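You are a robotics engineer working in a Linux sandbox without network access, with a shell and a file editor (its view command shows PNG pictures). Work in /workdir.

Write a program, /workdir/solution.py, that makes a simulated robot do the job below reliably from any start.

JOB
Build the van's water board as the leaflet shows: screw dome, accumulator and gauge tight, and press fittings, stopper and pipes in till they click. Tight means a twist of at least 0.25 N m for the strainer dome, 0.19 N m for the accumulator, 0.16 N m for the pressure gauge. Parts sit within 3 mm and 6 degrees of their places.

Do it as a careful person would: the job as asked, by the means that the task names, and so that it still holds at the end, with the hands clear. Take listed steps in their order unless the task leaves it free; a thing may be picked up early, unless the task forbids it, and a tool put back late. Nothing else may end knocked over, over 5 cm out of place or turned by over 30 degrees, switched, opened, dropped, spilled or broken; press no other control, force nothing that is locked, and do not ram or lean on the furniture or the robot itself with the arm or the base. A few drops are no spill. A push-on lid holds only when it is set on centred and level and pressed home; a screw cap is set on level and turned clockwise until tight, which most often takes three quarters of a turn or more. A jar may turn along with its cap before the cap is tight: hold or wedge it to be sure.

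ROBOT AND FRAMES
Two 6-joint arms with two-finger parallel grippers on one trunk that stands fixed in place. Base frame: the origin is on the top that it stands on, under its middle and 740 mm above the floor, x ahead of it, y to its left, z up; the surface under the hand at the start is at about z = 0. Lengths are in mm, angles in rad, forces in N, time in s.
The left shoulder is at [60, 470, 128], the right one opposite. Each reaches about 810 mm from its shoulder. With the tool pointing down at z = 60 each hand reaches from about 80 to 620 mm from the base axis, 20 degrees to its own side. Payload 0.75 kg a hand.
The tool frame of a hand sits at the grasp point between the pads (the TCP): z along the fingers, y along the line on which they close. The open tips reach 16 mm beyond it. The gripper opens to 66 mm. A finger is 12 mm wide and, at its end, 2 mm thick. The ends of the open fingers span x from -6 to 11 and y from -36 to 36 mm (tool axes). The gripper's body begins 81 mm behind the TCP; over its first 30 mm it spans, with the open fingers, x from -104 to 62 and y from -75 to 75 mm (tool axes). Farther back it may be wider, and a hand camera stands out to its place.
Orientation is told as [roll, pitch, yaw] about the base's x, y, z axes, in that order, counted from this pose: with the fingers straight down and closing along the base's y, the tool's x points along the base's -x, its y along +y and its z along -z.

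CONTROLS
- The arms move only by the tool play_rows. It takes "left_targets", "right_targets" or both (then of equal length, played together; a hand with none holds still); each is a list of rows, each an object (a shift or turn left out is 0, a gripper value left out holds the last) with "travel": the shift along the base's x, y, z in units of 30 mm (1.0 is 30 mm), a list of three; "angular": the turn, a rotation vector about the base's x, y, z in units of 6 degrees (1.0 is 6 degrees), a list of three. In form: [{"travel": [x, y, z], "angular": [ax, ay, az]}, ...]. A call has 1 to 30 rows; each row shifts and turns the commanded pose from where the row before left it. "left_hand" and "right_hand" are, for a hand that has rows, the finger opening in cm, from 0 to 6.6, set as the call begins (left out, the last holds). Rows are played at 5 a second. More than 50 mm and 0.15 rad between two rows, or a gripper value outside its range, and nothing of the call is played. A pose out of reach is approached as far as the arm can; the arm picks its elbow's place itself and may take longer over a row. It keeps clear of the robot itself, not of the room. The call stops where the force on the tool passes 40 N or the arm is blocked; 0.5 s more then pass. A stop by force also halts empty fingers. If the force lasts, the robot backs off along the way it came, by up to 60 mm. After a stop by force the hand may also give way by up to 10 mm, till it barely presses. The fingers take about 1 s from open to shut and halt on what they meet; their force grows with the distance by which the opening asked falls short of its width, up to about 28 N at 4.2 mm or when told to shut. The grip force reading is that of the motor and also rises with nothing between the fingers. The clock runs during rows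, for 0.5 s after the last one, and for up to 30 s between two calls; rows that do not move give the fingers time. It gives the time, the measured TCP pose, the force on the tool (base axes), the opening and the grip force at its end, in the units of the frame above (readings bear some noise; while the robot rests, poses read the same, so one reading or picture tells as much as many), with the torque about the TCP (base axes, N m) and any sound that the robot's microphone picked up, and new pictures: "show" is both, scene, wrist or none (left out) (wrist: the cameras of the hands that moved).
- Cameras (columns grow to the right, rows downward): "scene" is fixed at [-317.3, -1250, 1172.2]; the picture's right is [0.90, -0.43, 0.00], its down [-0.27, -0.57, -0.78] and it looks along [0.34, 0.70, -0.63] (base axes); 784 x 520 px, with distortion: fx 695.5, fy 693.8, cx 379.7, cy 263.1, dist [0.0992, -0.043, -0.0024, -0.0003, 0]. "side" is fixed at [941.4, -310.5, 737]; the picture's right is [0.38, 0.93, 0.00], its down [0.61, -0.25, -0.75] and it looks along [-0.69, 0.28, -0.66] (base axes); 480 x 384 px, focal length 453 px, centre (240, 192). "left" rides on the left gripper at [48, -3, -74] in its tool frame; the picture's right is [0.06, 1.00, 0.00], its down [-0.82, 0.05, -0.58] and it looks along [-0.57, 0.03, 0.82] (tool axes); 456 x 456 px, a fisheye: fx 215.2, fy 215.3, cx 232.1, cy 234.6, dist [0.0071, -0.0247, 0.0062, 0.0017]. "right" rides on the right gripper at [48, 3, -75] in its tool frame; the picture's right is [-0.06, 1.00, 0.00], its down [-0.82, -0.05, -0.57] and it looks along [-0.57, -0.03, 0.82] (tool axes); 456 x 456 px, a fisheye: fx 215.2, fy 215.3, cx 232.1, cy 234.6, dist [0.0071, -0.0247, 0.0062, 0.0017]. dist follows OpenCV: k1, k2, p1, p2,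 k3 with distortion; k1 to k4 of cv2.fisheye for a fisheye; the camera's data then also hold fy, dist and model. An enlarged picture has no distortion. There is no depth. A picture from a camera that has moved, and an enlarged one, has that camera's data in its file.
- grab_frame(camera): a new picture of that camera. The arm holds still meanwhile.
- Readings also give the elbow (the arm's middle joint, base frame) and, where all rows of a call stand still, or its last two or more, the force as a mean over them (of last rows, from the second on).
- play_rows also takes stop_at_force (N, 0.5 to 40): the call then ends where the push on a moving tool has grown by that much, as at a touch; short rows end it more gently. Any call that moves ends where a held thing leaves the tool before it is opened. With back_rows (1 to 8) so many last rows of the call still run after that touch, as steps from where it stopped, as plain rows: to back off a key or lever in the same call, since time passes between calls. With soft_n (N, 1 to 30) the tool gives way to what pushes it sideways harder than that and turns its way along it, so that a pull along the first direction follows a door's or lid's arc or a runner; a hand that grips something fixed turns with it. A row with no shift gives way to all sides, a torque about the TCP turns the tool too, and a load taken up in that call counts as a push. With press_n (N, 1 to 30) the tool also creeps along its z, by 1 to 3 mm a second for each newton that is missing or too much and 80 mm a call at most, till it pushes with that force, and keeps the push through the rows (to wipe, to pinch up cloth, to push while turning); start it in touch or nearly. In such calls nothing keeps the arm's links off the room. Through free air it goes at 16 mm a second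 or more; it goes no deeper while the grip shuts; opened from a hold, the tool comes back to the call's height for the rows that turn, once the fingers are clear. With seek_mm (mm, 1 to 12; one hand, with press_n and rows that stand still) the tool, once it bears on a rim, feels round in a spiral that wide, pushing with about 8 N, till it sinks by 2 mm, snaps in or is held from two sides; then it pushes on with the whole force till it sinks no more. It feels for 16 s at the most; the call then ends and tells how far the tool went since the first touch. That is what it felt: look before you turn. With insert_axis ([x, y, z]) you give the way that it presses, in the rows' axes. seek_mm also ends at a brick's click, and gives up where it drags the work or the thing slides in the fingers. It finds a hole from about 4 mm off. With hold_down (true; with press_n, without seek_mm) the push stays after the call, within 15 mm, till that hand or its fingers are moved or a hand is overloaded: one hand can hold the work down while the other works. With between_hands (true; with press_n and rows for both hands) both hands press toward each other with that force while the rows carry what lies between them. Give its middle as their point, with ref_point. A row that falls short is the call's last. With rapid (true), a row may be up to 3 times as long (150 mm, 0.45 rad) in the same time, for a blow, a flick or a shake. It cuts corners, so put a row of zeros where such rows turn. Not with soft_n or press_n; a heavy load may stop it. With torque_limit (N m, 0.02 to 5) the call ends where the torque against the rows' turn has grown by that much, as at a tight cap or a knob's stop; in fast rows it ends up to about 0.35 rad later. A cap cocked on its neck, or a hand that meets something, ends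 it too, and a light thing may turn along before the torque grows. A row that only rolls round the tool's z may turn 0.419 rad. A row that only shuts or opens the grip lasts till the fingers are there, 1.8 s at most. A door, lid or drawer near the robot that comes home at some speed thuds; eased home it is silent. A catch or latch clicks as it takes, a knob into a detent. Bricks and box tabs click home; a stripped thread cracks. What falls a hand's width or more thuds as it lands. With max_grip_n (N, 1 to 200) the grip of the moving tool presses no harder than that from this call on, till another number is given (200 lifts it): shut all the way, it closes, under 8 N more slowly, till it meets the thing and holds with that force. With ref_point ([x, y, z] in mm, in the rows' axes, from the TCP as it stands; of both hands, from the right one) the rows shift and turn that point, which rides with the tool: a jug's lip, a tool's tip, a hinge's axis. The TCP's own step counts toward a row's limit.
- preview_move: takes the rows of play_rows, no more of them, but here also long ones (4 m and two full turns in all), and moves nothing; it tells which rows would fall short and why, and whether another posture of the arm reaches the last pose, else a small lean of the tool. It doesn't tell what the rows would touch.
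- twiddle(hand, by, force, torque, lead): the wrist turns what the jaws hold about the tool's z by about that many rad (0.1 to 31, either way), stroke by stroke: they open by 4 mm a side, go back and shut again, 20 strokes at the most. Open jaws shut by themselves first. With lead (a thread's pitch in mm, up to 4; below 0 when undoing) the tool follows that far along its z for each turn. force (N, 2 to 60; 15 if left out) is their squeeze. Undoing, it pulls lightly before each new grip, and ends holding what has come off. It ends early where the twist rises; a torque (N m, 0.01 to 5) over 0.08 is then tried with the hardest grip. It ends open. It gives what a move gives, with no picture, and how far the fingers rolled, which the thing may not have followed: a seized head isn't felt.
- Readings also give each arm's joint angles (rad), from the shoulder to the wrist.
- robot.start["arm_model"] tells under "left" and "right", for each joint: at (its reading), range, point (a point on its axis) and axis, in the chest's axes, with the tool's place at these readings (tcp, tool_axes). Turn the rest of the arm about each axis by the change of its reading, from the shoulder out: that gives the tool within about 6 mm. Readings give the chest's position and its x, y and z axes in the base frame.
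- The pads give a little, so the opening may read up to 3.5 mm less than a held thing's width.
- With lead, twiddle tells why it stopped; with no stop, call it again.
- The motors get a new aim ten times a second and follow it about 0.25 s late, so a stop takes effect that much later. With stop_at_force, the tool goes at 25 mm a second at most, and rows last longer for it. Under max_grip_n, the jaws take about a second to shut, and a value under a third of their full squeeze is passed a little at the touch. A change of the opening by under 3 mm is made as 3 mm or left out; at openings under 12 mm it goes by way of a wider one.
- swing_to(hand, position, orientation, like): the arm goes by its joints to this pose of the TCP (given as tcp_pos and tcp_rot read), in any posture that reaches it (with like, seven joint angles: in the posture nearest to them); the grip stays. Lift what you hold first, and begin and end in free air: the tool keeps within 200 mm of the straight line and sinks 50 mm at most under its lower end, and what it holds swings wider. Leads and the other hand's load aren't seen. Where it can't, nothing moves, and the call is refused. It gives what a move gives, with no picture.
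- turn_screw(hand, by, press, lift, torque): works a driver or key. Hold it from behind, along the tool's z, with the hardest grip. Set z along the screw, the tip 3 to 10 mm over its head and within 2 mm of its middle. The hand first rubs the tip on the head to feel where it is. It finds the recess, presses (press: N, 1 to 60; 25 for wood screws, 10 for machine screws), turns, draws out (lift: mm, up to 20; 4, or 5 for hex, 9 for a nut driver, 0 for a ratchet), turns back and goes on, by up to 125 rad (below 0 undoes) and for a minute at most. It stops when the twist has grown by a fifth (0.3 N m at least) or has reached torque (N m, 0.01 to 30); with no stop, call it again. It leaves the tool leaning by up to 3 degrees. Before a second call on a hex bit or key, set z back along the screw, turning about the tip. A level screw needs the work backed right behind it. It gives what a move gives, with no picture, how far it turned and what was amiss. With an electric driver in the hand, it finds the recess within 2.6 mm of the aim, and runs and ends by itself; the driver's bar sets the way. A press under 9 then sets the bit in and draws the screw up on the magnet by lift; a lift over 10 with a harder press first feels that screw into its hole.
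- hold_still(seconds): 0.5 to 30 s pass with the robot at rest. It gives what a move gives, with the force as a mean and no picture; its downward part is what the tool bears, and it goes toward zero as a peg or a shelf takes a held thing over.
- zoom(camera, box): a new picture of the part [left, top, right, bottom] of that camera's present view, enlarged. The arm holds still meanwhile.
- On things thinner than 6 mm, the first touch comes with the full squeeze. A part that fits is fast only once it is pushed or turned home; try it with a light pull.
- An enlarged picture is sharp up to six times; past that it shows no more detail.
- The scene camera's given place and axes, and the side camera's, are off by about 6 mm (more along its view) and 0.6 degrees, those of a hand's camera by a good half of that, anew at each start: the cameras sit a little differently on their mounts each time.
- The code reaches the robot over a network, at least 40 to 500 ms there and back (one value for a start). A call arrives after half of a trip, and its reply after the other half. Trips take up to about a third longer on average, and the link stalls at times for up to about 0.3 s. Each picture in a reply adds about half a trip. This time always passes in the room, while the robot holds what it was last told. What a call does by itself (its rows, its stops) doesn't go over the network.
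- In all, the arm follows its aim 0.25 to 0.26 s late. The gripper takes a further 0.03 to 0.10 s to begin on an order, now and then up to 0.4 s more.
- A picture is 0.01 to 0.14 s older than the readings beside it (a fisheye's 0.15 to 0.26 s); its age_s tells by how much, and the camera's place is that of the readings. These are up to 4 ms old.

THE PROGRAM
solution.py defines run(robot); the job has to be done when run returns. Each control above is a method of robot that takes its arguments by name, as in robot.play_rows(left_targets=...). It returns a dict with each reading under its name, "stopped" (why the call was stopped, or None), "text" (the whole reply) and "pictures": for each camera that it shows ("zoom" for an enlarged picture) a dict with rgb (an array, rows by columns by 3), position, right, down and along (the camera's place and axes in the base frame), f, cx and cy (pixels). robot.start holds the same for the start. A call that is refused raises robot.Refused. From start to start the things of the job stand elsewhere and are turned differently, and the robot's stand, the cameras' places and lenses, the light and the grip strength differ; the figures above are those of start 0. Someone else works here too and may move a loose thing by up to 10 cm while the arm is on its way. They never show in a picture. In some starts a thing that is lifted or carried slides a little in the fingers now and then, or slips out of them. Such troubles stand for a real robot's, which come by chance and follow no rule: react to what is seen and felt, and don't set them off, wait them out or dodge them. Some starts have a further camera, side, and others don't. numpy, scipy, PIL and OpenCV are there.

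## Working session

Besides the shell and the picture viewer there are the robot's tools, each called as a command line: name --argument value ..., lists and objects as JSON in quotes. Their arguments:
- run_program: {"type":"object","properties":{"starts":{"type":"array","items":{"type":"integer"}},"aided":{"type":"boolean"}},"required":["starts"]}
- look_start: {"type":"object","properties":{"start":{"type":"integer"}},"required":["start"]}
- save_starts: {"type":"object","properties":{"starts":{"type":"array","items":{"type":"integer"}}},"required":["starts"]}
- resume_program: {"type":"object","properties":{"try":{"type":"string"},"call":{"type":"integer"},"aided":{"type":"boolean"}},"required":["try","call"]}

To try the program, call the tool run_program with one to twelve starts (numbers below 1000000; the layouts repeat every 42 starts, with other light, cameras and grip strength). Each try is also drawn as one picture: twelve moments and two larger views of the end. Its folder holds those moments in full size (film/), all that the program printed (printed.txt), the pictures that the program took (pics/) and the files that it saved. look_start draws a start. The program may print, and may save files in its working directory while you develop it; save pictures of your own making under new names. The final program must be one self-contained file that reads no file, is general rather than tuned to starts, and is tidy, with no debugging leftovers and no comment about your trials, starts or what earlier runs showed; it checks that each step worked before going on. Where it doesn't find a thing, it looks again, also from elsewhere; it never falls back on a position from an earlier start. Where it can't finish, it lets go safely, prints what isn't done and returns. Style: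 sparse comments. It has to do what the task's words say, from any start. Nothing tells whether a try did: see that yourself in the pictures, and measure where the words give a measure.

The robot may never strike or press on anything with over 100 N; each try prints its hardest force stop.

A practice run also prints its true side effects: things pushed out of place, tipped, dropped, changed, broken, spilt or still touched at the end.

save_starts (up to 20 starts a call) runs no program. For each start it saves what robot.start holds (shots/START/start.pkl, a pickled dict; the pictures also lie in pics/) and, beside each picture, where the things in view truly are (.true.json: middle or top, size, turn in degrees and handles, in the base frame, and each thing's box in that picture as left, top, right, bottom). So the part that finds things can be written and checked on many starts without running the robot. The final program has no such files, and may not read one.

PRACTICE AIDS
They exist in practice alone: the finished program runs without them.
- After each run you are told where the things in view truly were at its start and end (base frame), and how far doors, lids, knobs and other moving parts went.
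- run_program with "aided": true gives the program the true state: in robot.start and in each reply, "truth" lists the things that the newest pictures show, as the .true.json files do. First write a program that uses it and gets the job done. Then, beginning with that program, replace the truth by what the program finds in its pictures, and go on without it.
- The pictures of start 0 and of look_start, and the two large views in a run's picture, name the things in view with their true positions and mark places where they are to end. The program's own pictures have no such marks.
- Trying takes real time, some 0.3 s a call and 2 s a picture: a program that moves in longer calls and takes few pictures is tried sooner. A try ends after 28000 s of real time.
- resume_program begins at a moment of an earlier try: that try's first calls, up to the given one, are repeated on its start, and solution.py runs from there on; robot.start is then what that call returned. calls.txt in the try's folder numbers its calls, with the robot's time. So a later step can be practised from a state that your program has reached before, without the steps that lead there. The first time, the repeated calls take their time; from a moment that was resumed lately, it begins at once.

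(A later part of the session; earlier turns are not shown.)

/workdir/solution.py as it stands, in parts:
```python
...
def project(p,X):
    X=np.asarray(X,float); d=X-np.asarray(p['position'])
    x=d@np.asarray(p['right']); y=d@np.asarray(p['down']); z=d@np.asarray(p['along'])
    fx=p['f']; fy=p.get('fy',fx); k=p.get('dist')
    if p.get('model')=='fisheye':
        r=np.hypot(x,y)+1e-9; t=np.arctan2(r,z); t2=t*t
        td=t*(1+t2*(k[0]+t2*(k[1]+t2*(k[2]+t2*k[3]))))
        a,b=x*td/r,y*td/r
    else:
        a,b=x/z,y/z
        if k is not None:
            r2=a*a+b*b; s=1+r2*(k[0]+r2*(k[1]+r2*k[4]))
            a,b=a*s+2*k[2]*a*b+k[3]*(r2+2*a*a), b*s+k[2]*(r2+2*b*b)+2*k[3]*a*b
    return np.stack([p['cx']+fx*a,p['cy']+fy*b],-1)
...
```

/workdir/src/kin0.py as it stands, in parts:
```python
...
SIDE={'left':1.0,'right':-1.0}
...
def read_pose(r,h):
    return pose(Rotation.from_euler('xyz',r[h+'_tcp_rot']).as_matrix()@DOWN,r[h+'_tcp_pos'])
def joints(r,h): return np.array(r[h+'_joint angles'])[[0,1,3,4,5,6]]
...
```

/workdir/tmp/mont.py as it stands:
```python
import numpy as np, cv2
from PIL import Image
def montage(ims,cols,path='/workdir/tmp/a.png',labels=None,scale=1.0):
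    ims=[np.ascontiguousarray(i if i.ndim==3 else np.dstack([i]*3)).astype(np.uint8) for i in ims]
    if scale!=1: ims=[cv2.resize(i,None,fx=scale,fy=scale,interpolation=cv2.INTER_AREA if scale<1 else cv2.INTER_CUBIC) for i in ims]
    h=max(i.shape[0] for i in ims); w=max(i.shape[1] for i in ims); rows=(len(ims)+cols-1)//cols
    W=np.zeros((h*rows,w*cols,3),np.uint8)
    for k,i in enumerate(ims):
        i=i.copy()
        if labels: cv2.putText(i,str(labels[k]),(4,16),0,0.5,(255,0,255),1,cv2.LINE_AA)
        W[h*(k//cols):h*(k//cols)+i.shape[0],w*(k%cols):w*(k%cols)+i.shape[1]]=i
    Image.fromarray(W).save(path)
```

```bash
cd /workdir
cat > src/10_base.py <<'EOF'
"""Builds the van's water board. Lengths in mm, angles in rad; the world frame is that of the kit board."""
import itertools

import cv2
import numpy as np
from scipy.optimize import least_squares
from scipy.spatial import ConvexHull
from scipy.spatial.transform import Rotation

# ---------------------------------------------------------------- geometry

X, Y, Z = np.eye(3)


def unit(v):
    v = np.asarray(v, float)
    return v / (np.linalg.norm(v, axis=-1, keepdims=True) + 1e-12)


def norm(v):
    return np.linalg.norm(v, axis=-1)


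def angle(a, b):
    return np.arccos(np.clip(np.sum(unit(a) * unit(b), -1), -1, 1))


def rot(v):
    return Rotation.from_rotvec(np.array(v, float)).as_matrix()


def rotvec(R):
    return Rotation.from_matrix(R).as_rotvec()


def spin(axis, a):
    """Rotation matrices about one coordinate axis (0, 1 or 2)."""
    a = np.asarray(a, float)
    i, j = (axis + 1) % 3, (axis + 2) % 3
    R = np.zeros(a.shape + (3, 3))
    R[..., axis, axis] = 1
    R[..., i, i] = R[..., j, j] = np.cos(a)
    R[..., j, i] = np.sin(a)
    R[..., i, j] = -np.sin(a)
    return R


def between(a, b):
    """The shortest rotation that takes direction a to direction b."""
    axis = np.cross(a, b)
    if norm(axis) < 1e-9:
        axis = np.cross(a, X if abs(unit(a)[0]) < 0.9 else Y)
    return rot(unit(axis) * angle(a, b))


def pose(R, p):
    R, p = np.asarray(R, float), np.asarray(p, float)
    T = np.zeros(np.broadcast_shapes(R.shape[:-2], p.shape[:-1]) + (4, 4))
    T[..., :3, :3], T[..., :3, 3], T[..., 3, 3] = R, p, 1
    return T


def at(p, axis=Z):
    return pose(between(Z, np.asarray(axis, float)), p)


def shifted(T, d):
    return pose(T[..., :3, :3], T[..., :3, 3] + d)


def nudged(T, d):
    """T shifted by d[:3] and turned about its own origin by the rotation vector d[3:]."""
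    return pose(rot(d[..., 3:]) @ T[..., :3, :3], T[..., :3, 3] + d[..., :3])


def gap(A, B):
    """The nudge that takes pose B to pose A."""
    turn = A[..., :3, :3] @ np.swapaxes(B[..., :3, :3], -1, -2)
    return np.concatenate([A[..., :3, 3] - B[..., :3, 3], rotvec(turn)], -1)


def inv(T):
    return np.linalg.inv(T)


def apply(T, P):
    return np.asarray(P, float) @ np.swapaxes(T[..., :3, :3], -1, -2) + (
        T[:3, 3] if T.ndim == 2 else T[..., None, :3, 3])


EOF
cat > src/20_shapes.py <<'EOF'
# ---------------------------------------------------------------- shapes

def lit(colour, normal_z):
    return np.asarray(colour, float) * (0.68 + 0.32 * np.asarray(normal_z))[..., None]


def segment(a, b, step=1.0):
    n = max(int(norm(b - a) / step), 1)
    t = (np.arange(n)[:, None] + 0.5) / n
    return a + t * (b - a), np.tile((b - a) / n, (n, 1))


class Hull:
    """A convex polyhedron. Holes are (x, y, radius) in its top; blur is how unsharp its edges are, in mm."""

    def __init__(self, points, colour, holes=(), blur=0.0, T=None):
        self.points = np.asarray(points, float)
        self.colour, self.holes, self.blur = colour, holes, blur
        self.T = np.eye(4) if T is None else T
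        planes = ConvexHull(self.points).equations
        self.planes = planes[np.unique(planes.round(4), axis=0, return_index=True)[1]]
        on = np.abs(self.points @ self.planes[:, :3].T + self.planes[:, 3]) < 1e-3
        lines = [segment(self.points[i], self.points[j])
                 for i, j in itertools.combinations(range(len(on)), 2) if (on[i] & on[j]).sum() > 1]
        self.lines = [np.concatenate(part) for part in zip(*lines)]
        self.middle = self.points.mean(0)
        self.reach = norm(self.points - self.middle).max()

    def edges(self, eye):
        return self.lines

    def cast(self, eye, rays):
        speed = rays @ self.planes[:, :3].T
        t = -(self.planes[:, :3] @ eye + self.planes[:, 3]) / np.where(np.abs(speed) < 1e-12, 1e-12, speed)
        entry = np.where(speed < -1e-12, t, -np.inf)
        face, depth = entry.argmax(1), entry.max(1)
        hit = (depth > 0) & (depth < np.where(speed < -1e-12, np.inf, t).min(1))
        spot = eye + rays * np.where(hit, depth, 0)[:, None]
        for x, y, radius in self.holes:
            hit &= np.hypot(spot[:, 0] - x, spot[:, 1] - y) > radius
        return np.where(hit, depth, np.inf), self.planes[face, :3], np.tile(self.colour, (len(rays), 1))

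    def distance(self, P):
        beyond = P @ self.planes[:, :3].T + self.planes[:, 3]
        return beyond.max(-1)


class Box(Hull):
    def __init__(self, xs, ys, zs, colour, **more):
        super().__init__(list(itertools.product(xs, ys, zs)), colour, **more)
        self.half = np.ptp(self.points, axis=0) / 2

    def distance(self, P):
        beyond = np.abs(P - self.middle) - self.half
        return norm(np.maximum(beyond, 0)) + np.minimum(beyond.max(-1), 0)


class Lathe:
    """A body turned about its z. The profile lists (radius, z, colour of the face that ends there),
    and runs outward along the underside, up the outside and inward over the top."""

    def __init__(self, profile, T=None, blur=0.0):
        self.r, self.z = np.array([p[:2] for p in profile], float).T
        self.colours = np.array([p[2] for p in profile[1:]], float)
        self.T, self.blur = T, blur
        self.normals = unit(np.c_[np.diff(self.z), -np.diff(self.r)])
        self.middle = Z * (self.z.min() + self.z.max()) / 2
        self.reach = np.hypot(self.r, self.z - self.middle[2]).max()

    def edges(self, eye):
        lines = []
        for r, z in zip(self.r, self.z):
            if r > 0:
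                n = int(12 * r) + 8
                a = np.arange(n) * 2 * np.pi / n
                lines.append((np.c_[r * np.cos(a), r * np.sin(a), np.full(n, z)],
                              np.c_[-np.sin(a), np.cos(a), np.zeros(n)] * 2 * np.pi * r / n))
        for r0, z0, r1, z1 in zip(self.r, self.z, self.r[1:], self.z[1:]):
            if z0 != z1:
                c = (r0 - (r1 - r0) / (z1 - z0) * (z0 - eye[2])) / (np.hypot(eye[0], eye[1]) + 1e-9)
                for sign in (1, -1) if abs(c) < 1 else ():
                    out = spin(2, np.arctan2(eye[1], eye[0]) + sign * np.arccos(c)) @ X
                    lines.append(segment(out * r0 + Z * z0, out * r1 + Z * z1, 0.5))
        return [np.concatenate(part) for part in zip(*lines)]

    def cast(self, eye, rays):
        nr, nz = self.normals.T
        level = nr * self.r[:-1] + nz * self.z[:-1] - nz * eye[2]
        rise = rays[:, 2:] * nz
        a = nr ** 2 * (rays[:, :2] ** 2).sum(1)[:, None] - rise ** 2
        b = nr ** 2 * (rays[:, :2] @ eye[:2])[:, None] + level * rise
        c = nr ** 2 * (eye[:2] @ eye[:2]) - level ** 2
        root = np.where(nr == 0, 0, b * b - a * c)
        a = np.where(np.abs(a) < 1e-12, 1e-12, a)
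        length = np.hypot(np.diff(self.r), np.diff(self.z))
        depths = np.full(a.shape, np.inf)
        for sign in (1, -1):
            t = (sign * np.sqrt(np.maximum(root, 0)) - b) / a
            dr = np.hypot(eye[0] + t * rays[:, :1], eye[1] + t * rays[:, 1:2]) - self.r[:-1]
            dz = eye[2] + t * rays[:, 2:] - self.z[:-1]
            along = dz * nr - dr * nz
            hit = (root >= 0) & (t > 0) & (along >= 0) & (along <= length) & (np.abs(dr * nr + dz * nz) < 1e-3)
            depths = np.minimum(depths, np.where(hit, t, np.inf))
        face, depth = depths.argmin(1), depths.min(1)
        out = unit(eye[:2] + rays[:, :2] * np.minimum(depth, 1e6)[:, None])
        return depth, np.c_[out * nr[face, None], nz[face]], self.colours[face]

    def distance(self, P):
        dr = np.hypot(P[..., :1], P[..., 1:2]) - self.r[:-1]
        dz = P[..., 2:] - self.z[:-1]
        er, ez = np.diff(self.r), np.diff(self.z)
        t = np.clip((dr * er + dz * ez) / (er ** 2 + ez ** 2), 0, 1)
        crossings = ((dz > 0) != (dz > ez)) & (dr < dz * er / np.where(ez == 0, 1, ez))
        return np.hypot(dr - t * er, dz - t * ez).min(-1) * np.where(crossings.sum(-1) % 2, -1, 1)


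def cast(solids, eye, rays):
    """Depth, colour and index of the solid that each ray meets first."""
    depth, colour, owner = np.full(len(rays), np.inf), np.zeros((len(rays), 3)), np.full(len(rays), -1)
    for k, solid in enumerate(solids):
        to_middle = apply(solid.T, solid.middle) - eye
        ahead = np.maximum(rays @ to_middle, 0)
        near = np.flatnonzero(to_middle @ to_middle - ahead ** 2 <= solid.reach ** 2)
        if len(near):
            R = solid.T[:3, :3]
            d, normal, paint = solid.cast((eye - solid.T[:3, 3]) @ R, rays[near] @ R)
            first = d < depth[near]
            near = near[first]
            depth[near], colour[near], owner[near] = d[first], lit(paint[first], normal[first] @ R[2]), k
    return depth, colour, owner


EOF
cat > src/30_view.py <<'EOF'
# ---------------------------------------------------------------- pictures

class View:
    """A picture with its lens and the camera's pose T (columns: right, down, along, position)."""

    def __init__(self, picture):
        self.rgb = np.asarray(picture["rgb"], np.float32)
        self.focal = np.array([picture["f"], picture.get("fy", picture["f"])], float)
        self.centre = np.array([picture["cx"], picture["cy"]], float) - PIXEL_ORIGIN
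        self.dist = picture.get("dist")
        self.fisheye = picture.get("model") == "fisheye"
        axes = np.array([picture["right"], picture["down"], picture["along"]], float).T
        self.T = pose(Rotation.from_matrix(axes).as_matrix(), picture["position"])
        self.usable = np.ones(self.rgb.shape[:2], np.float32)
        if self.fisheye:
            rows, columns = np.indices(self.usable.shape)
            self.usable *= np.hypot(columns - self.centre[0], rows - self.centre[1]) < FISHEYE_RIM * self.focal[0]

    @property
    def eye(self):
        return self.T[:3, 3]

    def bend(self, t):
        k = self.dist
        return 1 + t * t * (k[0] + t * t * (k[1] + t * t * (k[2] + t * t * k[3])))

    def distort(self, ab):
        if self.dist is None:
            return ab
        k1, k2, p1, p2, k3 = self.dist
        a, b = ab[..., 0], ab[..., 1]
        rr = a * a + b * b
        scale = 1 + rr * (k1 + rr * (k2 + rr * k3))
        return np.stack([a * scale + 2 * p1 * a * b + p2 * (rr + 2 * a * a),
                         b * scale + p1 * (rr + 2 * b * b) + 2 * p2 * a * b], -1)

    def lens(self, P):
        """Pixels of points given in the camera's frame."""
        if self.fisheye:
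            r = np.hypot(P[..., :1], P[..., 1:2]) + 1e-9
            t = np.minimum(np.arctan2(r, P[..., 2:]), 1.5)
            return self.centre + self.focal * P[..., :2] * (t * self.bend(t) / r)
        ab = P[..., :2] / np.maximum(P[..., 2:], 1e-3)
        return self.centre + self.focal * self.distort(ab if self.dist is None else np.clip(ab, -1.3, 1.3))

    def project(self, P):
        return self.lens((P - self.eye) @ self.T[:3, :3])

    def rays(self, uv):
        seen = (np.asarray(uv, float) - self.centre) / self.focal
        if self.fisheye:
            t = r = norm(seen)[..., None] + 1e-9
            for _ in range(6):
                t = r / self.bend(np.minimum(t, 1.3))
            local = np.concatenate([seen / r * np.sin(t), np.cos(t)], -1)
        else:
            ab = seen
            for _ in range(8):
                ab = ab + seen - self.distort(ab)
            local = unit(np.concatenate([ab, np.ones_like(ab[..., :1])], -1))
        return local @ self.T[:3, :3].T


def sample(image, uv, how=cv2.INTER_LINEAR):
    flat = np.asarray(uv, np.float32).reshape(-1, 2)
    padded = np.zeros((len(flat) // 1024 + 1, 1024, 2), np.float32)
    padded.reshape(-1, 2)[:len(flat)] = flat
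    values = cv2.remap(image, padded, None, how).reshape((-1,) + image.shape[2:])
    return values[:len(flat)].reshape(np.shape(uv)[:-1] + image.shape[2:])


class Edges:
    """Points on the edges of some solids that a view should show, and where its picture has them."""

    def __init__(self, view, solids, scene, search, spacing=3.0, contrast=22.0):
        self.view = view
        points, steps, owner = [], [], []
        for k, solid in enumerate(solids):
            p, step = solid.edges(apply(inv(solid.T), view.eye))
            points.append(apply(solid.T, p))
            steps.append(step @ solid.T[:3, :3].T)
            owner.append(np.full(len(p), k))
        points, steps, owner = map(np.concatenate, (points, steps, owner))
        uv = view.project(points)
        along = view.project(points + steps) - uv
        run = np.cumsum(np.minimum(norm(along), spacing)) // spacing
        keep = np.flatnonzero((np.diff(run, prepend=0) > 0) & (sample(view.usable, uv) > 0.99))
        points, owner, uv, along = points[keep], owner[keep], uv[keep], unit(along[keep])
        normal = along[:, ::-1] * [1, -1]

        sides = uv[:, None] + normal[:, None] * np.array([-1.6, -0.06, 0.06, 1.6])[:, None]
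        depth, colour, _ = cast(scene, view.eye, view.rays(sides.reshape(-1, 2)))
        depth, colour = depth.reshape(-1, 4), colour.reshape(-1, 4, 3)
        step = colour[:, 2] - colour[:, 1]
        clutter = norm(colour[:, 1] - colour[:, 0]) + norm(colour[:, 3] - colour[:, 2])
        distance = norm(points - view.eye)
        good = (depth[:, 1:3].max(1) > distance - 0.5) & (depth.min(1) > 0.8 * distance - 5)
        good &= (norm(step) > contrast) & (clutter < 0.6 * norm(step)) & np.isfinite(depth).all(1)
        self.points, self.owner, self.normal = points[good], owner[good], normal[good]
        self.source = keep[good]
        blur = np.array([s.blur for s in solids])[self.owner] * view.focal[0] / distance[good]
        self.sigma = np.hypot(0.3, blur)
        self.match(uv[good], along[good], colour[good, 0], colour[good, 3], search)

    def match(self, uv, along, before, after, search):
        offsets = np.arange(-search - 2, search + 2.1, 0.5)
        line = uv[:, None] + self.normal[:, None] * offsets[:, None]
        profile = sum(sample(self.view.rgb, line + k * along[:, None], cv2.INTER_CUBIC) for k in (-1, 0, 1)) / 3
        usable = sample(self.view.usable, line) > 0.99
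        step = after - before
        size = norm(step)[:, None]
        level = np.einsum("nsc,nc->ns", profile, unit(step))
        slope = level[:, 5:-3] - level[:, 3:-5] + 0.5 * (level[:, 6:-2] - level[:, 2:-6])
        wrong = norm(profile[:, :-8] - before[:, None]) ** 2 + norm(profile[:, 8:] - after[:, None]) ** 2
        score = np.minimum(slope / size, 0.6) / (1 + wrong / (60 + 0.3 * size) ** 2)
        score *= (usable[:, :-8] & usable[:, 8:]) * (1 - 0.3 * (offsets[4:-4] / search) ** 2)
        peak = (slope[:, 1:-1] >= slope[:, :-2]) & (slope[:, 1:-1] > slope[:, 2:]) & (slope[:, 1:-1] > 8)
        score = np.where(peak, score[:, 1:-1], 0)
        rows, best = np.arange(len(uv)), score.argmax(1)
        a, b, c = (slope[rows, best + k] for k in range(3))
        shift = offsets[5:-5][best] + 0.25 * np.clip((a - c) / np.minimum(a - 2 * b + c, -1e-6), -1, 1)
        self.seen = uv + self.normal * shift[:, None]
        self.weight = np.clip(score[rows, best] * 4 - 0.15, 0, 1)

    def error(self, points=None):
        uv = self.view.project(self.points if points is None else points)
        return np.sum((uv - self.seen) * self.normal, -1)

    def gradient(self, points, pivot):
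        """Change of the error as the points shift and turn about the pivot."""
        by_shift = ((self.error(points + 0.01 * np.eye(3)[:, None]) - self.error(points)) / 0.01).T
        return np.c_[by_shift, np.cross(points - pivot, by_shift)]

    def trust(self, error, scale):
        return self.weight / self.sigma ** 2 / (1 + (error / np.hypot(scale, self.sigma)) ** 2) ** 2


def locate_camera(view, solids, scene, prior, searches):
    """Fits view.T to the solids' edges. Gives the share of edges found and the fit's information matrix."""
    first = view.T
    for search in searches:
        edges = Edges(view, solids, scene, search, spacing=4.0)
        if len(edges.points) < 30:
            return 0.0, np.zeros((6, 6))
        for scale in np.geomspace(search * 0.7, max(search * 0.15, 0.6), 6):
            error, J = edges.error(), -edges.gradient(edges.points, view.eye)
            weighted = J.T * edges.trust(error, scale) * EDGE_WORTH
            step = np.linalg.solve(weighted @ J + prior, -weighted @ error - prior @ gap(view.T, first))
            view.T = nudged(view.T, step)
    found = (np.abs(edges.error()) < 0.6 + edges.sigma) & (edges.weight > 0)
    view.edges = edges
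    return found.mean(), weighted @ J


EOF
cat > tmp/geo.py <<'EOF'
import sys,pickle,time; sys.path[:0]=['/workdir/tmp','/workdir/src']
for f in ('10_base','20_shapes','30_view'): exec(open(f'/workdir/src/{f}.py').read())
from mont import montage
np.set_printoptions(linewidth=200,suppress=True)
PIXEL_ORIGIN=0.5; FISHEYE_RIM=1.085; EDGE_WORTH=0.1
TABLE,MAT,WOOD,GREY,WHITE,BLACK,BRASS,DARK=(165,163,162),(105,120,140),(205,158,110),(150,149,150),(232,228,220),(62,60,60),(205,160,62),(35,35,35)
BLUE,GREEN,RED=(55,90,175),(55,135,75),(205,55,55)
P0=dict(bx0=190,bx1=470,by0=-430,by1=430,bz=9,lx0=387,lx1=433,ly0=225,ly1=380,rz=29,lh0=250,lh1=355,lhx=410,lr0=10,lr1=7.5,px0=365,px1=395,py0=-390,py1=-210,fx0=250,fx1=280,fy0=-413,fy1=-197,fhx=265,fh0=-215,fhd=60,fr=7,
 wx0=250,wx1=430,wy0=-160,wy1=160,wz=24,kx0=277,kx1=309,ky0=-136,ky1=136,kz=54,hx=293,hy=0,hd=72,hr=6.3,ax=382.5,ay=0,az=56,aR=17,ar=9.3,gx=382.5,gy=-105,gz=56,gR=12,gr=6.8,sx=382.5,sy=107,sz=62,sz1=52,sR=28,sN=21,sr=16,
 tz=38,tr=6,tx=382.5,ty=-149,cx0=268,cx1=274,cw=20,r0=309,r1=342,ry0=220,ry1=280,rw=2.5)
def hole(x,y,z,r,depth,col,ch=1.0,wall=DARK):
    return Lathe([(r+ch,0),(r,-ch,col),(r,-depth,wall),(0,-depth,np.array(wall)*.68)],at([x,y,z]))
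def build(p):
    g=type('g',(),p); S={}
    S['table']=Box((-100,720),(-680,680),(-20,0),TABLE)
    S['board']=Box((g.bx0,g.bx1),(g.by0,g.by1),(0,g.bz-.02),(130,105,85),blur=.3)
    S['mat']=Box((g.bx0,g.bx1),(g.by0,g.by1),(g.bz-.02,g.bz),MAT,blur=.3)
    H=[(g.lhx,g.lh0,g.lr0),(g.lhx,g.lh1,g.lr1)]; F=[(g.fhx,g.fh0-g.fhd*i,g.fr) for i in range(4)]; K=[(g.hx,g.hy+g.hd*(i-1.5),g.hr) for i in range(4)]
    w=lambda H:[(x,y,r+1) for x,y,r in H]
    S['rackL']=Box((g.lx0,g.lx1),(g.ly0,g.ly1),(g.bz,g.rz),WHITE,holes=w(H))
    S['rackP']=Box((g.px0,g.px1),(g.py0,g.py1),(g.bz,g.rz),WHITE)
    S['rackF']=Box((g.fx0,g.fx1),(g.fy0,g.fy1),(g.bz,g.rz),WHITE,holes=w(F))
    for i,(x,y,r) in enumerate(H+F): S[f'rh{i}']=hole(x,y,g.rz,r,19,WHITE,wall=(120,115,110))
    S['plate']=Box((g.wx0,g.wx1),(g.wy0,g.wy1),(g.bz,g.wz),WOOD,blur=.8)
    S['block']=Box((g.kx0,g.kx1),(g.ky0,g.ky1),(g.wz,g.kz),GREY,holes=w(K))
    for i,(x,y,r) in enumerate(K):
        S[f'port{i}']=hole(x,y,g.kz,r,16,GREY,wall=(60,60,60))
        S[f'bar{i}']=Box((g.cx0,g.cx1),(y-g.cw,y+g.cw),(g.wz,g.wz+.02),[BLACK,RED,GREEN,BLUE][i],blur=.2)
    for n,x,y,z,R,r in(('bossA',g.ax,g.ay,g.az,g.aR,g.ar),('bossG',g.gx,g.gy,g.gz,g.gR,g.gr)):
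        S[n]=Lathe([(R,g.wz),(R,z,(225,150,30)),(r+1,z,BRASS),(r,z-1,BRASS),(r,z-14,(130,75,10)),(0,z-14,(110,70,10))],at([x,y,0]),blur=.3)
    S['head']=Lathe([(g.sR,g.wz),(g.sR,g.sz1,BLACK),(g.sN,g.sz1,BLACK),(g.sN,g.sz,(50,50,50)),(g.sr,g.sz,(75,73,73)),(g.sr,g.sz-10,(25,25,25)),(0,g.sz-10,BLACK)],at([g.sx,g.sy,0]),blur=.2)
    S['tube']=Lathe([(0,-138),(g.tr,-138,WHITE),(g.tr,160,WHITE),(0,160,WHITE)],at([g.tx,0,g.tz],Y),blur=.5)
    S['tube2']=Lathe([(g.tr,305),(g.tr,370,WHITE)],at([0,g.ty,g.tz],X),blur=.5)
    for i,x in enumerate((g.r0,g.r1)): S[f'rail{i}']=Box((x-g.rw,x+g.rw),(g.ry0,g.ry1),(g.bz,g.bz+8),WHITE,blur=.5)
    return S
def draw(view,edges_list,scale=2):
    im=cv2.resize(np.clip(view.rgb,0,255).astype(np.uint8),None,fx=scale,fy=scale,interpolation=cv2.INTER_CUBIC)
    for e in edges_list:
        for (u,v),er,w in zip(view.project(e.points),e.error(),e.weight):
            c=(255,0,0) if w<=0 else (0,255,0) if abs(er)<.8 else (255,0,255)
            cv2.circle(im,(int(((u+.5)*scale-.5)*16),int(((v+.5)*scale-.5)*16)),12,c,-1,cv2.LINE_AA,4)
    return im
def coarse(view,scene,spread,rng=np.random.default_rng(0)):
    uv=np.stack(np.meshgrid(np.arange(3,456,7.),np.arange(3,456,7.)),-1).reshape(-1,2); uv=uv[norm(uv-view.centre)<235]
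    rays=view.rays(uv); d,c,o=cast(scene,view.eye,rays); ok=np.isfinite(d); P=view.eye+rays[ok]*d[ok,None]; c=c[ok]
    ok=(P[:,0]>130)&(P[:,0]<500)&(abs(P[:,1])<480); P,c=P[ok],c[ok]
    if len(P)<50: return
    def feat(c):
        l=np.log(c+10.); return np.stack([l.mean(-1)*1.2,(l[...,0]-l[...,2])*2,(l[...,1]-l.mean(-1))*3],-1).astype(np.float32)
    F=np.dstack([feat(cv2.GaussianBlur(view.rgb,(0,0),2)),view.usable]); f=feat(c)
    mean=np.zeros(6); cov=np.diag(np.array(spread,float)**2)
    for it in range(9):
        D=rng.multivariate_normal(mean,cov,150); D[0]=mean
        s=sample(F,view.lens(apply(inv(nudged(view.T,D)),P))); u=s[...,3]>.99; e=s[...,:3]-f
        e-=((e*u[...,None]).sum(1)/(u.sum(1)[:,None]+1))[:,None]
        sc=((1/(1+(e**2).sum(-1)/.09))*u).sum(1)/(u.sum(1)+30)
        b=D[np.argsort(-sc)[:20]]; cov=.7*(b-mean).T@(b-mean)/20+.15*cov; mean=b.mean(0)
    view.T=nudged(view.T,mean)
def balance(view,scene):
    uv=np.stack(np.meshgrid(np.arange(3,456,9.),np.arange(3,456,9.)),-1).reshape(-1,2); uv=uv[sample(view.usable,uv)>.99]
    rays=view.rays(uv); d,c,o=cast(scene,view.eye,rays); P=view.eye+rays*np.minimum(d,1e4)[:,None]; ok=(P[:,0]>130)&(P[:,0]<500)&(abs(P[:,1])<480)&np.isfinite(d)
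    if ok.sum()>20: view.rgb*=np.median(c[ok]/(sample(view.rgb,uv[ok])+1),0).astype(np.float32)
EOF
cat > tmp/loc1.py <<'EOF'
from geo import *
S=build(P0); scene=list(S.values()); sol=[v for k,v in S.items() if k not in('table','board')]
OUT=[]
for s in map(int,sys.argv[2:]):
    t,L=pickle.load(open(f'runs/007_start{s}/log.pkl','rb'))
    y0=[a for a in t if a['name']=='water kit board'][0]['centre'][1]
    for h in ('left','right'):
        mx=np.percentile([L[i][1]['pictures'][h]['rgb'].max(-1) for i in range(6,len(L)) if h in L[i][1]['pictures']],60,axis=0)
        mask=cv2.erode((mx>65).astype(np.uint8),np.ones((5,5))).astype(np.float32)
        sh=[]
        for i in range(4,len(L)):
            if h not in L[i][1]['pictures']: continue
            v=View(L[i][1]['pictures'][h]); v.usable*=mask; v.T[1,3]-=y0; T0=v.T.copy(); t0=time.time()
            coarse(v,scene,[6,6,6,.05,.05,.05]); balance(v,scene); t1=time.time()
            share,info=locate_camera(v,sol,scene,np.diag(1/np.array([10,10,10,.05,.05,.05])**2),[10,6,3,2])
            sh.append(share); v.edges=None; v.rgb=np.clip(v.rgb,0,255).astype(np.uint8); v.usable=v.usable.astype(np.uint8)
            OUT.append(dict(s=s,h=h,i=i,v=v,T0=T0,share=share,info=info,y0=y0,r={k:x for k,x in L[i][1].items() if k!='pictures'},qc=L[i][0][h],qp=L[i-1][0][h]))
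        print(s,h,(np.array(sh)*100).astype(int),round(t1-t0,2),round(time.time()-t1,2),flush=True)
pickle.dump(OUT,open(sys.argv[1],'wb'))
EOF
export OMP_NUM_THREADS=1 OPENBLAS_NUM_THREADS=1; python3 tmp/loc1.py tmp/v1.pkl 4 5 8 & python3 tmp/loc1.py tmp/v2.pkl 12 20 39; wait
python3 -c "
import sys; sys.path[:0]=['tmp']
from geo import *
S=build(P0); scene=list(S.values()); sol=[v for k,v in S.items() if k not in('table','board')]
O=[o for o in pickle.load(open('tmp/v1.pkl','rb')) if o['s']==5 and (o['i'],o['h']) in((10,'left'),(25,'right'))]
ims=[]
for o in O:
    v=o['v']; v.rgb=v.rgb.astype(np.float32); v.usable=v.usable.astype(np.float32); ims.append(draw(v,[Edges(v,sol,scene,2)]))
montage(ims,2)
"
```

```text
12 left [68 75 77 61 76 80 69 64 67 75 73 76 73 69 62 74 65 76 75 83 75 80  0 77 72 81 81 71 53 75 75 76 73 75 74 74 76 77 76] 0.11 0.04
4 left [75 85 74 64 78 60 67 72 77 70 76 61 77 80 58 78 72 76 33 80 71 79 66 79 74 79 66 81 74 72 77 80 72 72 69 71 69 71 71] 0.08 0.06
4 right [79 78 85 76 82 79 82 86 88 90 81 87 75 89 78 93 78 81 65 76 71 83 79 74 75 76 76 73 84 73 66 80 66 63 66 65 66 67 67] 0.24 0.09
12 right [83 82 85 71 70 63 85 85 84 75 73 84 78 78 77 82 76 74 66 27 85 78 70 69 66 83 68 83 78 81 70 79 66 72 68 64 69 62 68] 0.26 0.1
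5 left [80 66 72 83 77 73 78 84 74 68 70 64 71 62 86 74 68 70 75 79 80 50 80 81 65 75 67 78 75 80 74 75 78 78 79 78 79 79 78] 0.17 0.06
20 left [76 78 84 89 73 80 73 82 72 83 83 74 74 68 55 86 70 88 83 85 90 86 70 82 77 89 86 84 87 78 85 67 94 92 92 87 92 85 92] 0.13 0.06
5 right [78 94 81 81 18 80 80 85 72 79 83 75 82 78 75 71 66 70 68 70 82 64 71 79 71 77 67 75 81 79 74 66 77 77 76 78 76 73 77] 0.23 0.1
20 right [80 77 72 81 73 87 81 79 94 84 84 92 88 86 94 76 86 88 73 80 71 83 78 80 72 84 84 80 76 81 78 87 75 73 73 75 73 70 74] 0.25 0.08
8 left [78 71 95 70 68 70 80 90 61 73 77 78 77 74 62 69 80 87 74 78 84 85 82 73 77 81 61 82 79 87 87 85 73 71 75 62 71 58 74] 0.19 0.05
39 left [76 78 71 72 70 80 71 89 72 86 78 91 74 76 83 71 82 84 95 80 68 74 74 74 82 80 80 65 85 66 68 86 82 83 82 83 82 82 83] 0.18 0.08
8 right [77 80 89 82 88 84 80 72 85 98 82 73 89 85 85 88 78 76 87 67 77 71 87 60 77 69 89 70 71 86 80 83 68 60 66 59 62 74 62] 0.25 0.1
39 right [77 84 92 75 88 92 80 87 92 76 84 83 80 80 80 77 87 75 58 83 73 74 79 86 84 75 79 76 71 81 77 73 80 76 77 74 78 75 77] 0.17 0.08
```

View /workdir/tmp/a.png

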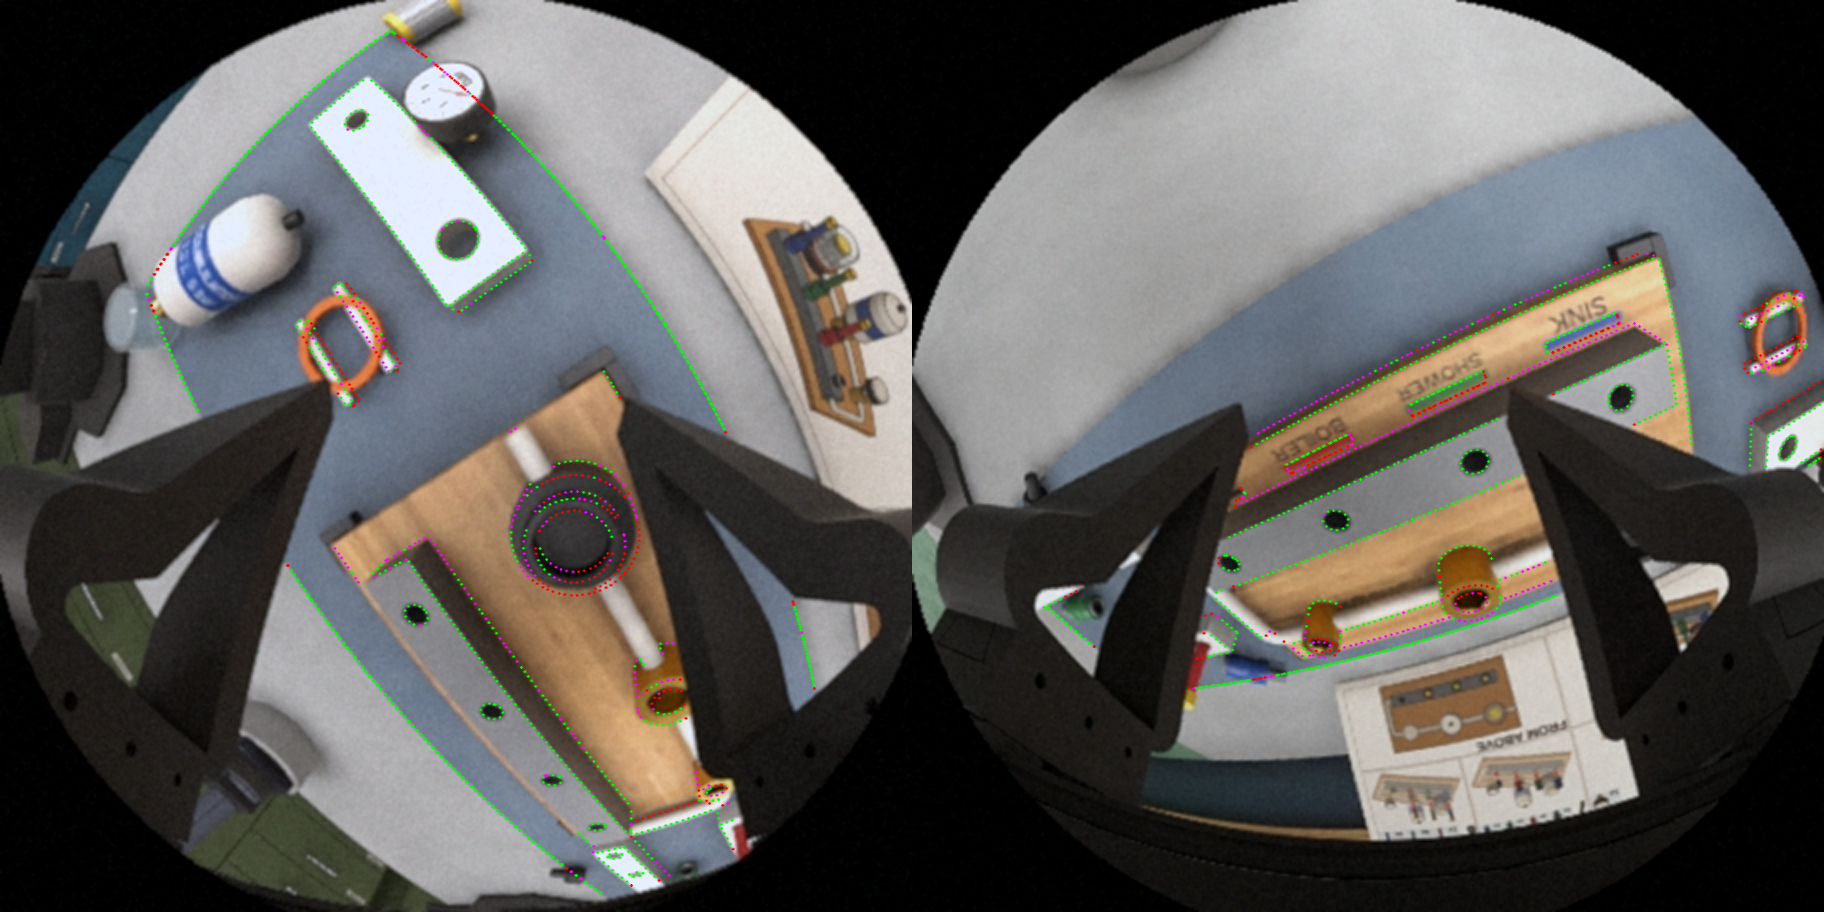

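```bash
cd /workdir; cat > tmp/ba.py <<'EOF'
from geo import *
O=pickle.load(open('tmp/v1.pkl','rb'))+pickle.load(open('tmp/v2.pkl','rb'))
O=[o for o in O if o['share']>.6 and o['i']<39][::2]
groups=[[o['v']] for o in O]
rng=np.random.default_rng(0)
P={k:v+rng.uniform(.003,.02) for k,v in P0.items()}
for k in('bx0','bx1','by0','by1','bz'): P[k]=P0[k]
names=[k for k in P if k not in('bx0','by0','by1','bz')]
S=build(P); scene=list(S.values()); keys=[k for k in S if k not in('table','board')]; sol=[S[k] for k in keys]
FIX={}
for s in (38,39,5):
    t,L=pickle.load(open(f'runs/006_start{s}/log.pkl','rb'))
    for cam in ('scene','side'):
        G=[View(l[2]) for l in L if l[0].startswith(cam)]
        for v in G: v.T[1,3]+=20
        sh=locate_camera(G[-1],sol,scene,np.diag(1/np.array([8,8,8,.015,.015,.015])**2),[25,12,6,3])[0]; print(s,cam,sh)
        if sh>.4:
            for v in G: v.T=G[-1].T.copy(); v.rgb=v.rgb.astype(np.uint8); v.usable=v.usable.astype(np.uint8)
            groups.append(G); FIX[s,cam]=G
for it in range(5):
    S=build(P); scene=list(S.values()); sol=[S[k] for k in keys]
    pert=[]
    for n in names:
        Q=dict(P); Q[n]+=1e-5; S2=build(Q); ch=[]
        for j,k in enumerate(keys):
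            a,b=S[k],S2[k]
            if not(np.array_equal(a.T,b.T) and (np.array_equal(a.points,b.points) if isinstance(a,Hull) else np.array_equal(a.r,b.r) and np.array_equal(a.z,b.z))): ch.append((j,b))
        pert.append(ch)
    A=np.eye(len(names))*.1; b=np.zeros(len(names)); back=[]; sh=[]
    for G in groups:
        Js=[];Jg=[];E=[];W=[]
        for v in G:
            v.rgb=v.rgb.astype(np.float32); v.usable=v.usable.astype(np.float32)
            k=1 if v.fisheye or v is G[-1] else 3
            e=Edges(v,sol,scene,k*[4,4,3,2,2][it],spacing=4)
            v.rgb=v.rgb.astype(np.uint8); v.usable=v.usable.astype(np.uint8)
            if not len(e.points): continue
            J=e.gradient(e.points,v.eye); er=e.error(); w=e.trust(er,k*[1.5,1.2,.8,.5,.4][it]); sh.append(np.mean((abs(er)<.6*k)&(e.weight>0)))
            base=[apply(s.T,s.edges(apply(inv(s.T),v.eye))[0]) for s in sol]; off=np.cumsum([0]+[len(x) for x in base])
            Jp=np.zeros((len(er),len(names)))
            for c,ch in enumerate(pert):
                for j,s in ch:
                    m=e.owner==j
                    if m.any():
                        p=apply(s.T,s.edges(apply(inv(s.T),v.eye))[0])
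                        if len(p)==len(base[j]): Jp[m,c]=(((p-base[j])[e.source[m]-off[j]]/1e-5)*J[m,:3]).sum(1)
            Js.append(-J);Jg.append(Jp);E.append(er);W.append(w)
        Js,Jg,E,W=map(np.concatenate,(Js,Jg,E,W))
        Hi=np.linalg.inv((Js.T*W)@Js+np.diag(1/np.array([3,3,3,.02,.02,.02])**2)); C=(Js.T*W)@Jg; g=(Js.T*W)@E
        A+=(Jg.T*W)@Jg-C.T@Hi@C; b+=(Jg.T*W)@E-C.T@Hi@g; back.append((Hi,C,g))
    d=-np.linalg.solve(A,b)
    for G,(Hi,C,g) in zip(groups,back):
        for v in G: v.T=nudged(v.T,-Hi@(g+C@d))
    for n,x in zip(names,d): P[n]+=x
    print(it,np.mean(sh),abs(d).max(),flush=True)
print({k:round(float(v),2) for k,v in P.items()})
pickle.dump((P,FIX),open('tmp/P.pkl','wb'))
EOF
time python3 tmp/ba.py
```

```text
38 scene 0.8054875061244487
38 side 0.5726495726495726
39 scene 0.7263157894736842
39 side 0.8994082840236687
5 scene 0.8274509803921568
5 side 0.76431718061674
0 0.6350034379300951 2.7138830413206447
1 0.7821659608049598 0.5564169525654644
2 0.7929641911598749 0.10130307960453114
3 0.7988077875643892 0.04783398993367008
4 0.7985760998075642 0.03426740119410952
{'bx0': 190.0, 'bx1': 470.01, 'by0': -430.0, 'by1': 430.0, 'bz': 9.0, 'lx0': 386.92, 'lx1': 433.09, 'ly0': 224.91, 'ly1': 380.09, 'rz': 28.98, 'lh0': 249.98, 'lh1': 355.01, 'lhx': 410.01, 'lr0': 10.7, 'lr1': 7.1, 'px0': 364.93, 'px1': 395.07, 'py0': -390.06, 'py1': -209.96, 'fx0': 249.9, 'fx1': 280.07, 'fy0': -413.07, 'fy1': -196.98, 'fhx': 265.0, 'fh0': -215.05, 'fhd': 60.0, 'fr': 6.49, 'wx0': 250.81, 'wx1': 429.32, 'wy0': -159.75, 'wy1': 159.66, 'wz': 27.0, 'kx0': 277.96, 'kx1': 310.03, 'ky0': -135.05, 'ky1': 134.98, 'kz': 54.96, 'hx': 294.01, 'hy': -0.03, 'hd': 72.0, 'hr': 6.31, 'ax': 381.99, 'ay': 0.0, 'az': 54.89, 'aR': 17.89, 'ar': 10.4, 'gx': 382.0, 'gy': -105.02, 'gz':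 54.91, 'gR': 12.91, 'gr': 6.87, 'sx': 382.01, 'sy': 108.0, 'sz': 61.04, 'sz1': 48.84, 'sR': 27.86, 'sN': 20.21, 'sr': 15.54, 'tz': 38.15, 'tr': 5.91, 'tx': 382.04, 'ty': -149.99, 'cx0': 267.34, 'cx1': 271.81, 'cw': 21.22, 'r0': 309.1, 'r1': 340.98, 'ry0': 220.1, 'ry1': 279.73, 'rw': 2.84}
real	1m2.599s
user	1m42.097s
sys	0m0.598s
```

```bash
cd /workdir; cat >> tmp/geo.py <<'EOF'
P0.update({k:round(v*10)/10 for k,v in pickle.load(open('/workdir/tmp/P1.pkl','rb')).items()})
EOF
python3 - <<'EOF'
import pickle,sys
sys.path[:0]=['tmp']
class View: pass
class U(pickle.Unpickler):
    def find_class(s,m,n): return View if n=='View' else super().find_class(m,n)
P,F=U(open('tmp/P.pkl','rb')).load(); pickle.dump({k:float(v) for k,v in P.items()},open('tmp/P1.pkl','wb'))
pickle.dump({k:G[0].T for k,G in F.items()},open('tmp/fixT.pkl','wb'))
EOF
export OMP_NUM_THREADS=1 OPENBLAS_NUM_THREADS=1; python3 tmp/loc1.py tmp/v1.pkl 4 5 8 >/dev/null & python3 tmp/loc1.py tmp/v2.pkl 12 20 39 |tail -2; wait
cat > tmp/kfit.py <<'EOF'
from geo import *
import kin0
O=pickle.load(open('tmp/v1.pkl','rb'))+pickle.load(open('tmp/v2.pkl','rb'))
D=[dict(s=o['s'],h=o['h'],i=o['i'],T=o['v'].T,T0=o['T0'],info=o['info'],share=o['share'],y0=o['y0'],r=o['r'],qc=o['qc'],qp=o['qp']) for o in O]
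pickle.dump(D,open('tmp/kin.pkl','wb'))
EOF
python3 tmp/kfit.py
cat > tmp/kfit2.py <<'EOF'
from geo import *
import kin0
D=pickle.load(open('tmp/kin.pkl','rb'))
def chain(h,q):
    s=-kin0.SIDE[h]; p0=np.array([60,-470*s,128.])+0*q[...,:3]
    R0=spin(2,s*q[...,0]); R1=R0@spin(1,q[...,1]); p1=p0+R1@[59.55,0,300]; R2=R1@spin(1,q[...,2]-np.pi/2); p2=p1+R2@[300,0,0]
    R3=R2@spin(0,s*q[...,3]); R4=R3@spin(1,q[...,4]); R5=R4@spin(0,s*q[...,5]); T=pose(R5@kin0.TOOL,p2+R5@[199.8,0,0])
    return T,np.stack([p0,p0,p1,p2,p2,p2],-2),np.stack([s*R0[...,2],R0[...,1],R1[...,1],s*R2[...,0],R3[...,1],s*R4[...,0]],-2)
def grav(h,q):
    T,P,A=chain(h,q); tau=np.zeros(q.shape)
    for j0,m,c in((2,.8,P[...,1,:]*.3+.7*P[...,2,:]),(3,1.1,P[...,2,:]*.5+.5*P[...,3,:]),(6,.9,T[...,:3,3]-110*T[...,:3,2]-8*T[...,:3,0])):
        tau[...,:j0]+=(np.cross(c[...,None,:]-P,-Z*m*9.81e-3)*A).sum(-1)[...,:j0]
    return tau
def data(s,h):
    d=[o for o in D if o['s']==s and o['h']==h and o['share']>.65 and np.sqrt(np.trace(np.linalg.inv(o['info']+1e-9*np.eye(6))[:3,:3]))<1.5]
    M=np.array([kin0.read_pose(o['r'],h) for o in d]); q=np.array([kin0.joints(o['r'],h) for o in d])
    T=shifted(np.array([o['T'] for o in d]),Y*d[0]['y0']); T0=shifted(np.array([o['T0'] for o in d]),Y*d[0]['y0'])
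    return d,M,q,T,T0
if __name__=='__main__':
  for s in (4,5,8,12,20,39):
    for h in ('left','right'):
        d,M,q,T,T0=data(s,h); mount=(inv(M)@T0)
        F=chain(h,q)[0]; tau=grav(h,q); dirn=np.array([np.sign(o['qc']-o['qp']) for o in d])
        def res(x,mode):
            dq=x[:6]+tau*np.r_[0,x[12:17]]*(mode>0)+np.tanh(tau/.05)*np.r_[0,0,0,x[17:19],0]*(mode>1)+dirn*x[19:25]*(mode>2)
            P=shifted(chain(h,q+dq)[0],x[25:28])@nudged(np.eye(4),x[6:12])@inv(F)@T0
            g=gap(T@inv(mount),P@inv(mount))
            return np.r_[(g*[1,1,1,300,300,300]).ravel(),x*np.r_[[10]*6,.1,.1,.1,30,30,30,[10]*13,.1,.1,.1]]
        for mode in (0,1,3):
            r=least_squares(res,np.zeros(28),args=(mode,),loss='soft_l1',x_scale='jac'); e=r.fun[:-28].reshape(-1,6)/[1,1,1,.3,.3,.3]
            print(s,h,len(d),mode,e.std(0).round(1),end=' ')
        x=r.x; print('\n   off',(x[:6]*1e3).round(0),'mount',x[6:9].round(1),(x[9:12]*1e3).round(0),'flex',(x[12:17]*1e3).round(0),'bl',(x[17:25]*1e3).round(0),'base',x[25:].round(1))
EOF
python3 tmp/kfit2.py | sed 's/\. / /g; s/  */ /g'
```

```text
Traceback (most recent call last):
  File "<stdin>", line 6, in <module>
  File "<stdin>", line 5, in find_class
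  File "/workdir/tmp/geo.py", line 63, in <module>
    P0.update({k:round(v*10)/10 for k,v in pickle.load(open('/workdir/tmp/P1.pkl','rb')).items()})
                                                       ~~~~^^^^^^^^^^^^^^^^^^^^^^^^^^^^
FileNotFoundError: [Errno 2] No such file or directory: '/workdir/tmp/P1.pkl'
Traceback (most recent call last):
  File "/workdir/tmp/loc1.py", line 1, in <module>
    from geo import *
  File "/workdir/tmp/geo.py", line 63, in <module>
    P0.update({k:round(v*10)/10 for k,v in pickle.load(open('/workdir/tmp/P1.pkl','rb')).items()})
                                                       ~~~~^^^^^^^^^^^^^^^^^^^^^^^^^^^^
FileNotFoundError: [Errno 2] No such file or directory: '/workdir/tmp/P1.pkl'
Traceback (most recent call last):
  File "/workdir/tmp/loc1.py", line 1, in <module>
    from geo import *
  File "/workdir/tmp/geo.py", line 63, in <module>
    P0.update({k:round(v*10)/10 for k,v in pickle.load(open('/workdir/tmp/P1.pkl','rb')).items()})
                                                       ~~~~^^^^^^^^^^^^^^^^^^^^^^^^^^^^
FileNotFoundError: [Errno 2] No such file or directory: '/workdir/tmp/P1.pkl'
Traceback (most recent call last):
  File "/workdir/tmp/kfit.py", line 1, in <module>
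    from geo import *
  File "/workdir/tmp/geo.py", line 63, in <module>
    P0.update({k:round(v*10)/10 for k,v in pickle.load(open('/workdir/tmp/P1.pkl','rb')).items()})
                                                       ~~~~^^^^^^^^^^^^^^^^^^^^^^^^^^^^
FileNotFoundError: [Errno 2] No such file or directory: '/workdir/tmp/P1.pkl'
Traceback (most recent call last):
  File "/workdir/tmp/kfit2.py", line 1, in <module>
    from geo import *
  File "/workdir/tmp/geo.py", line 63, in <module>
    P0.update({k:round(v*10)/10 for k,v in pickle.load(open('/workdir/tmp/P1.pkl','rb')).items()})
                                                       ~~~~^^^^^^^^^^^^^^^^^^^^^^^^^^^^
FileNotFoundError: [Errno 2] No such file or directory: '/workdir/tmp/P1.pkl'
```

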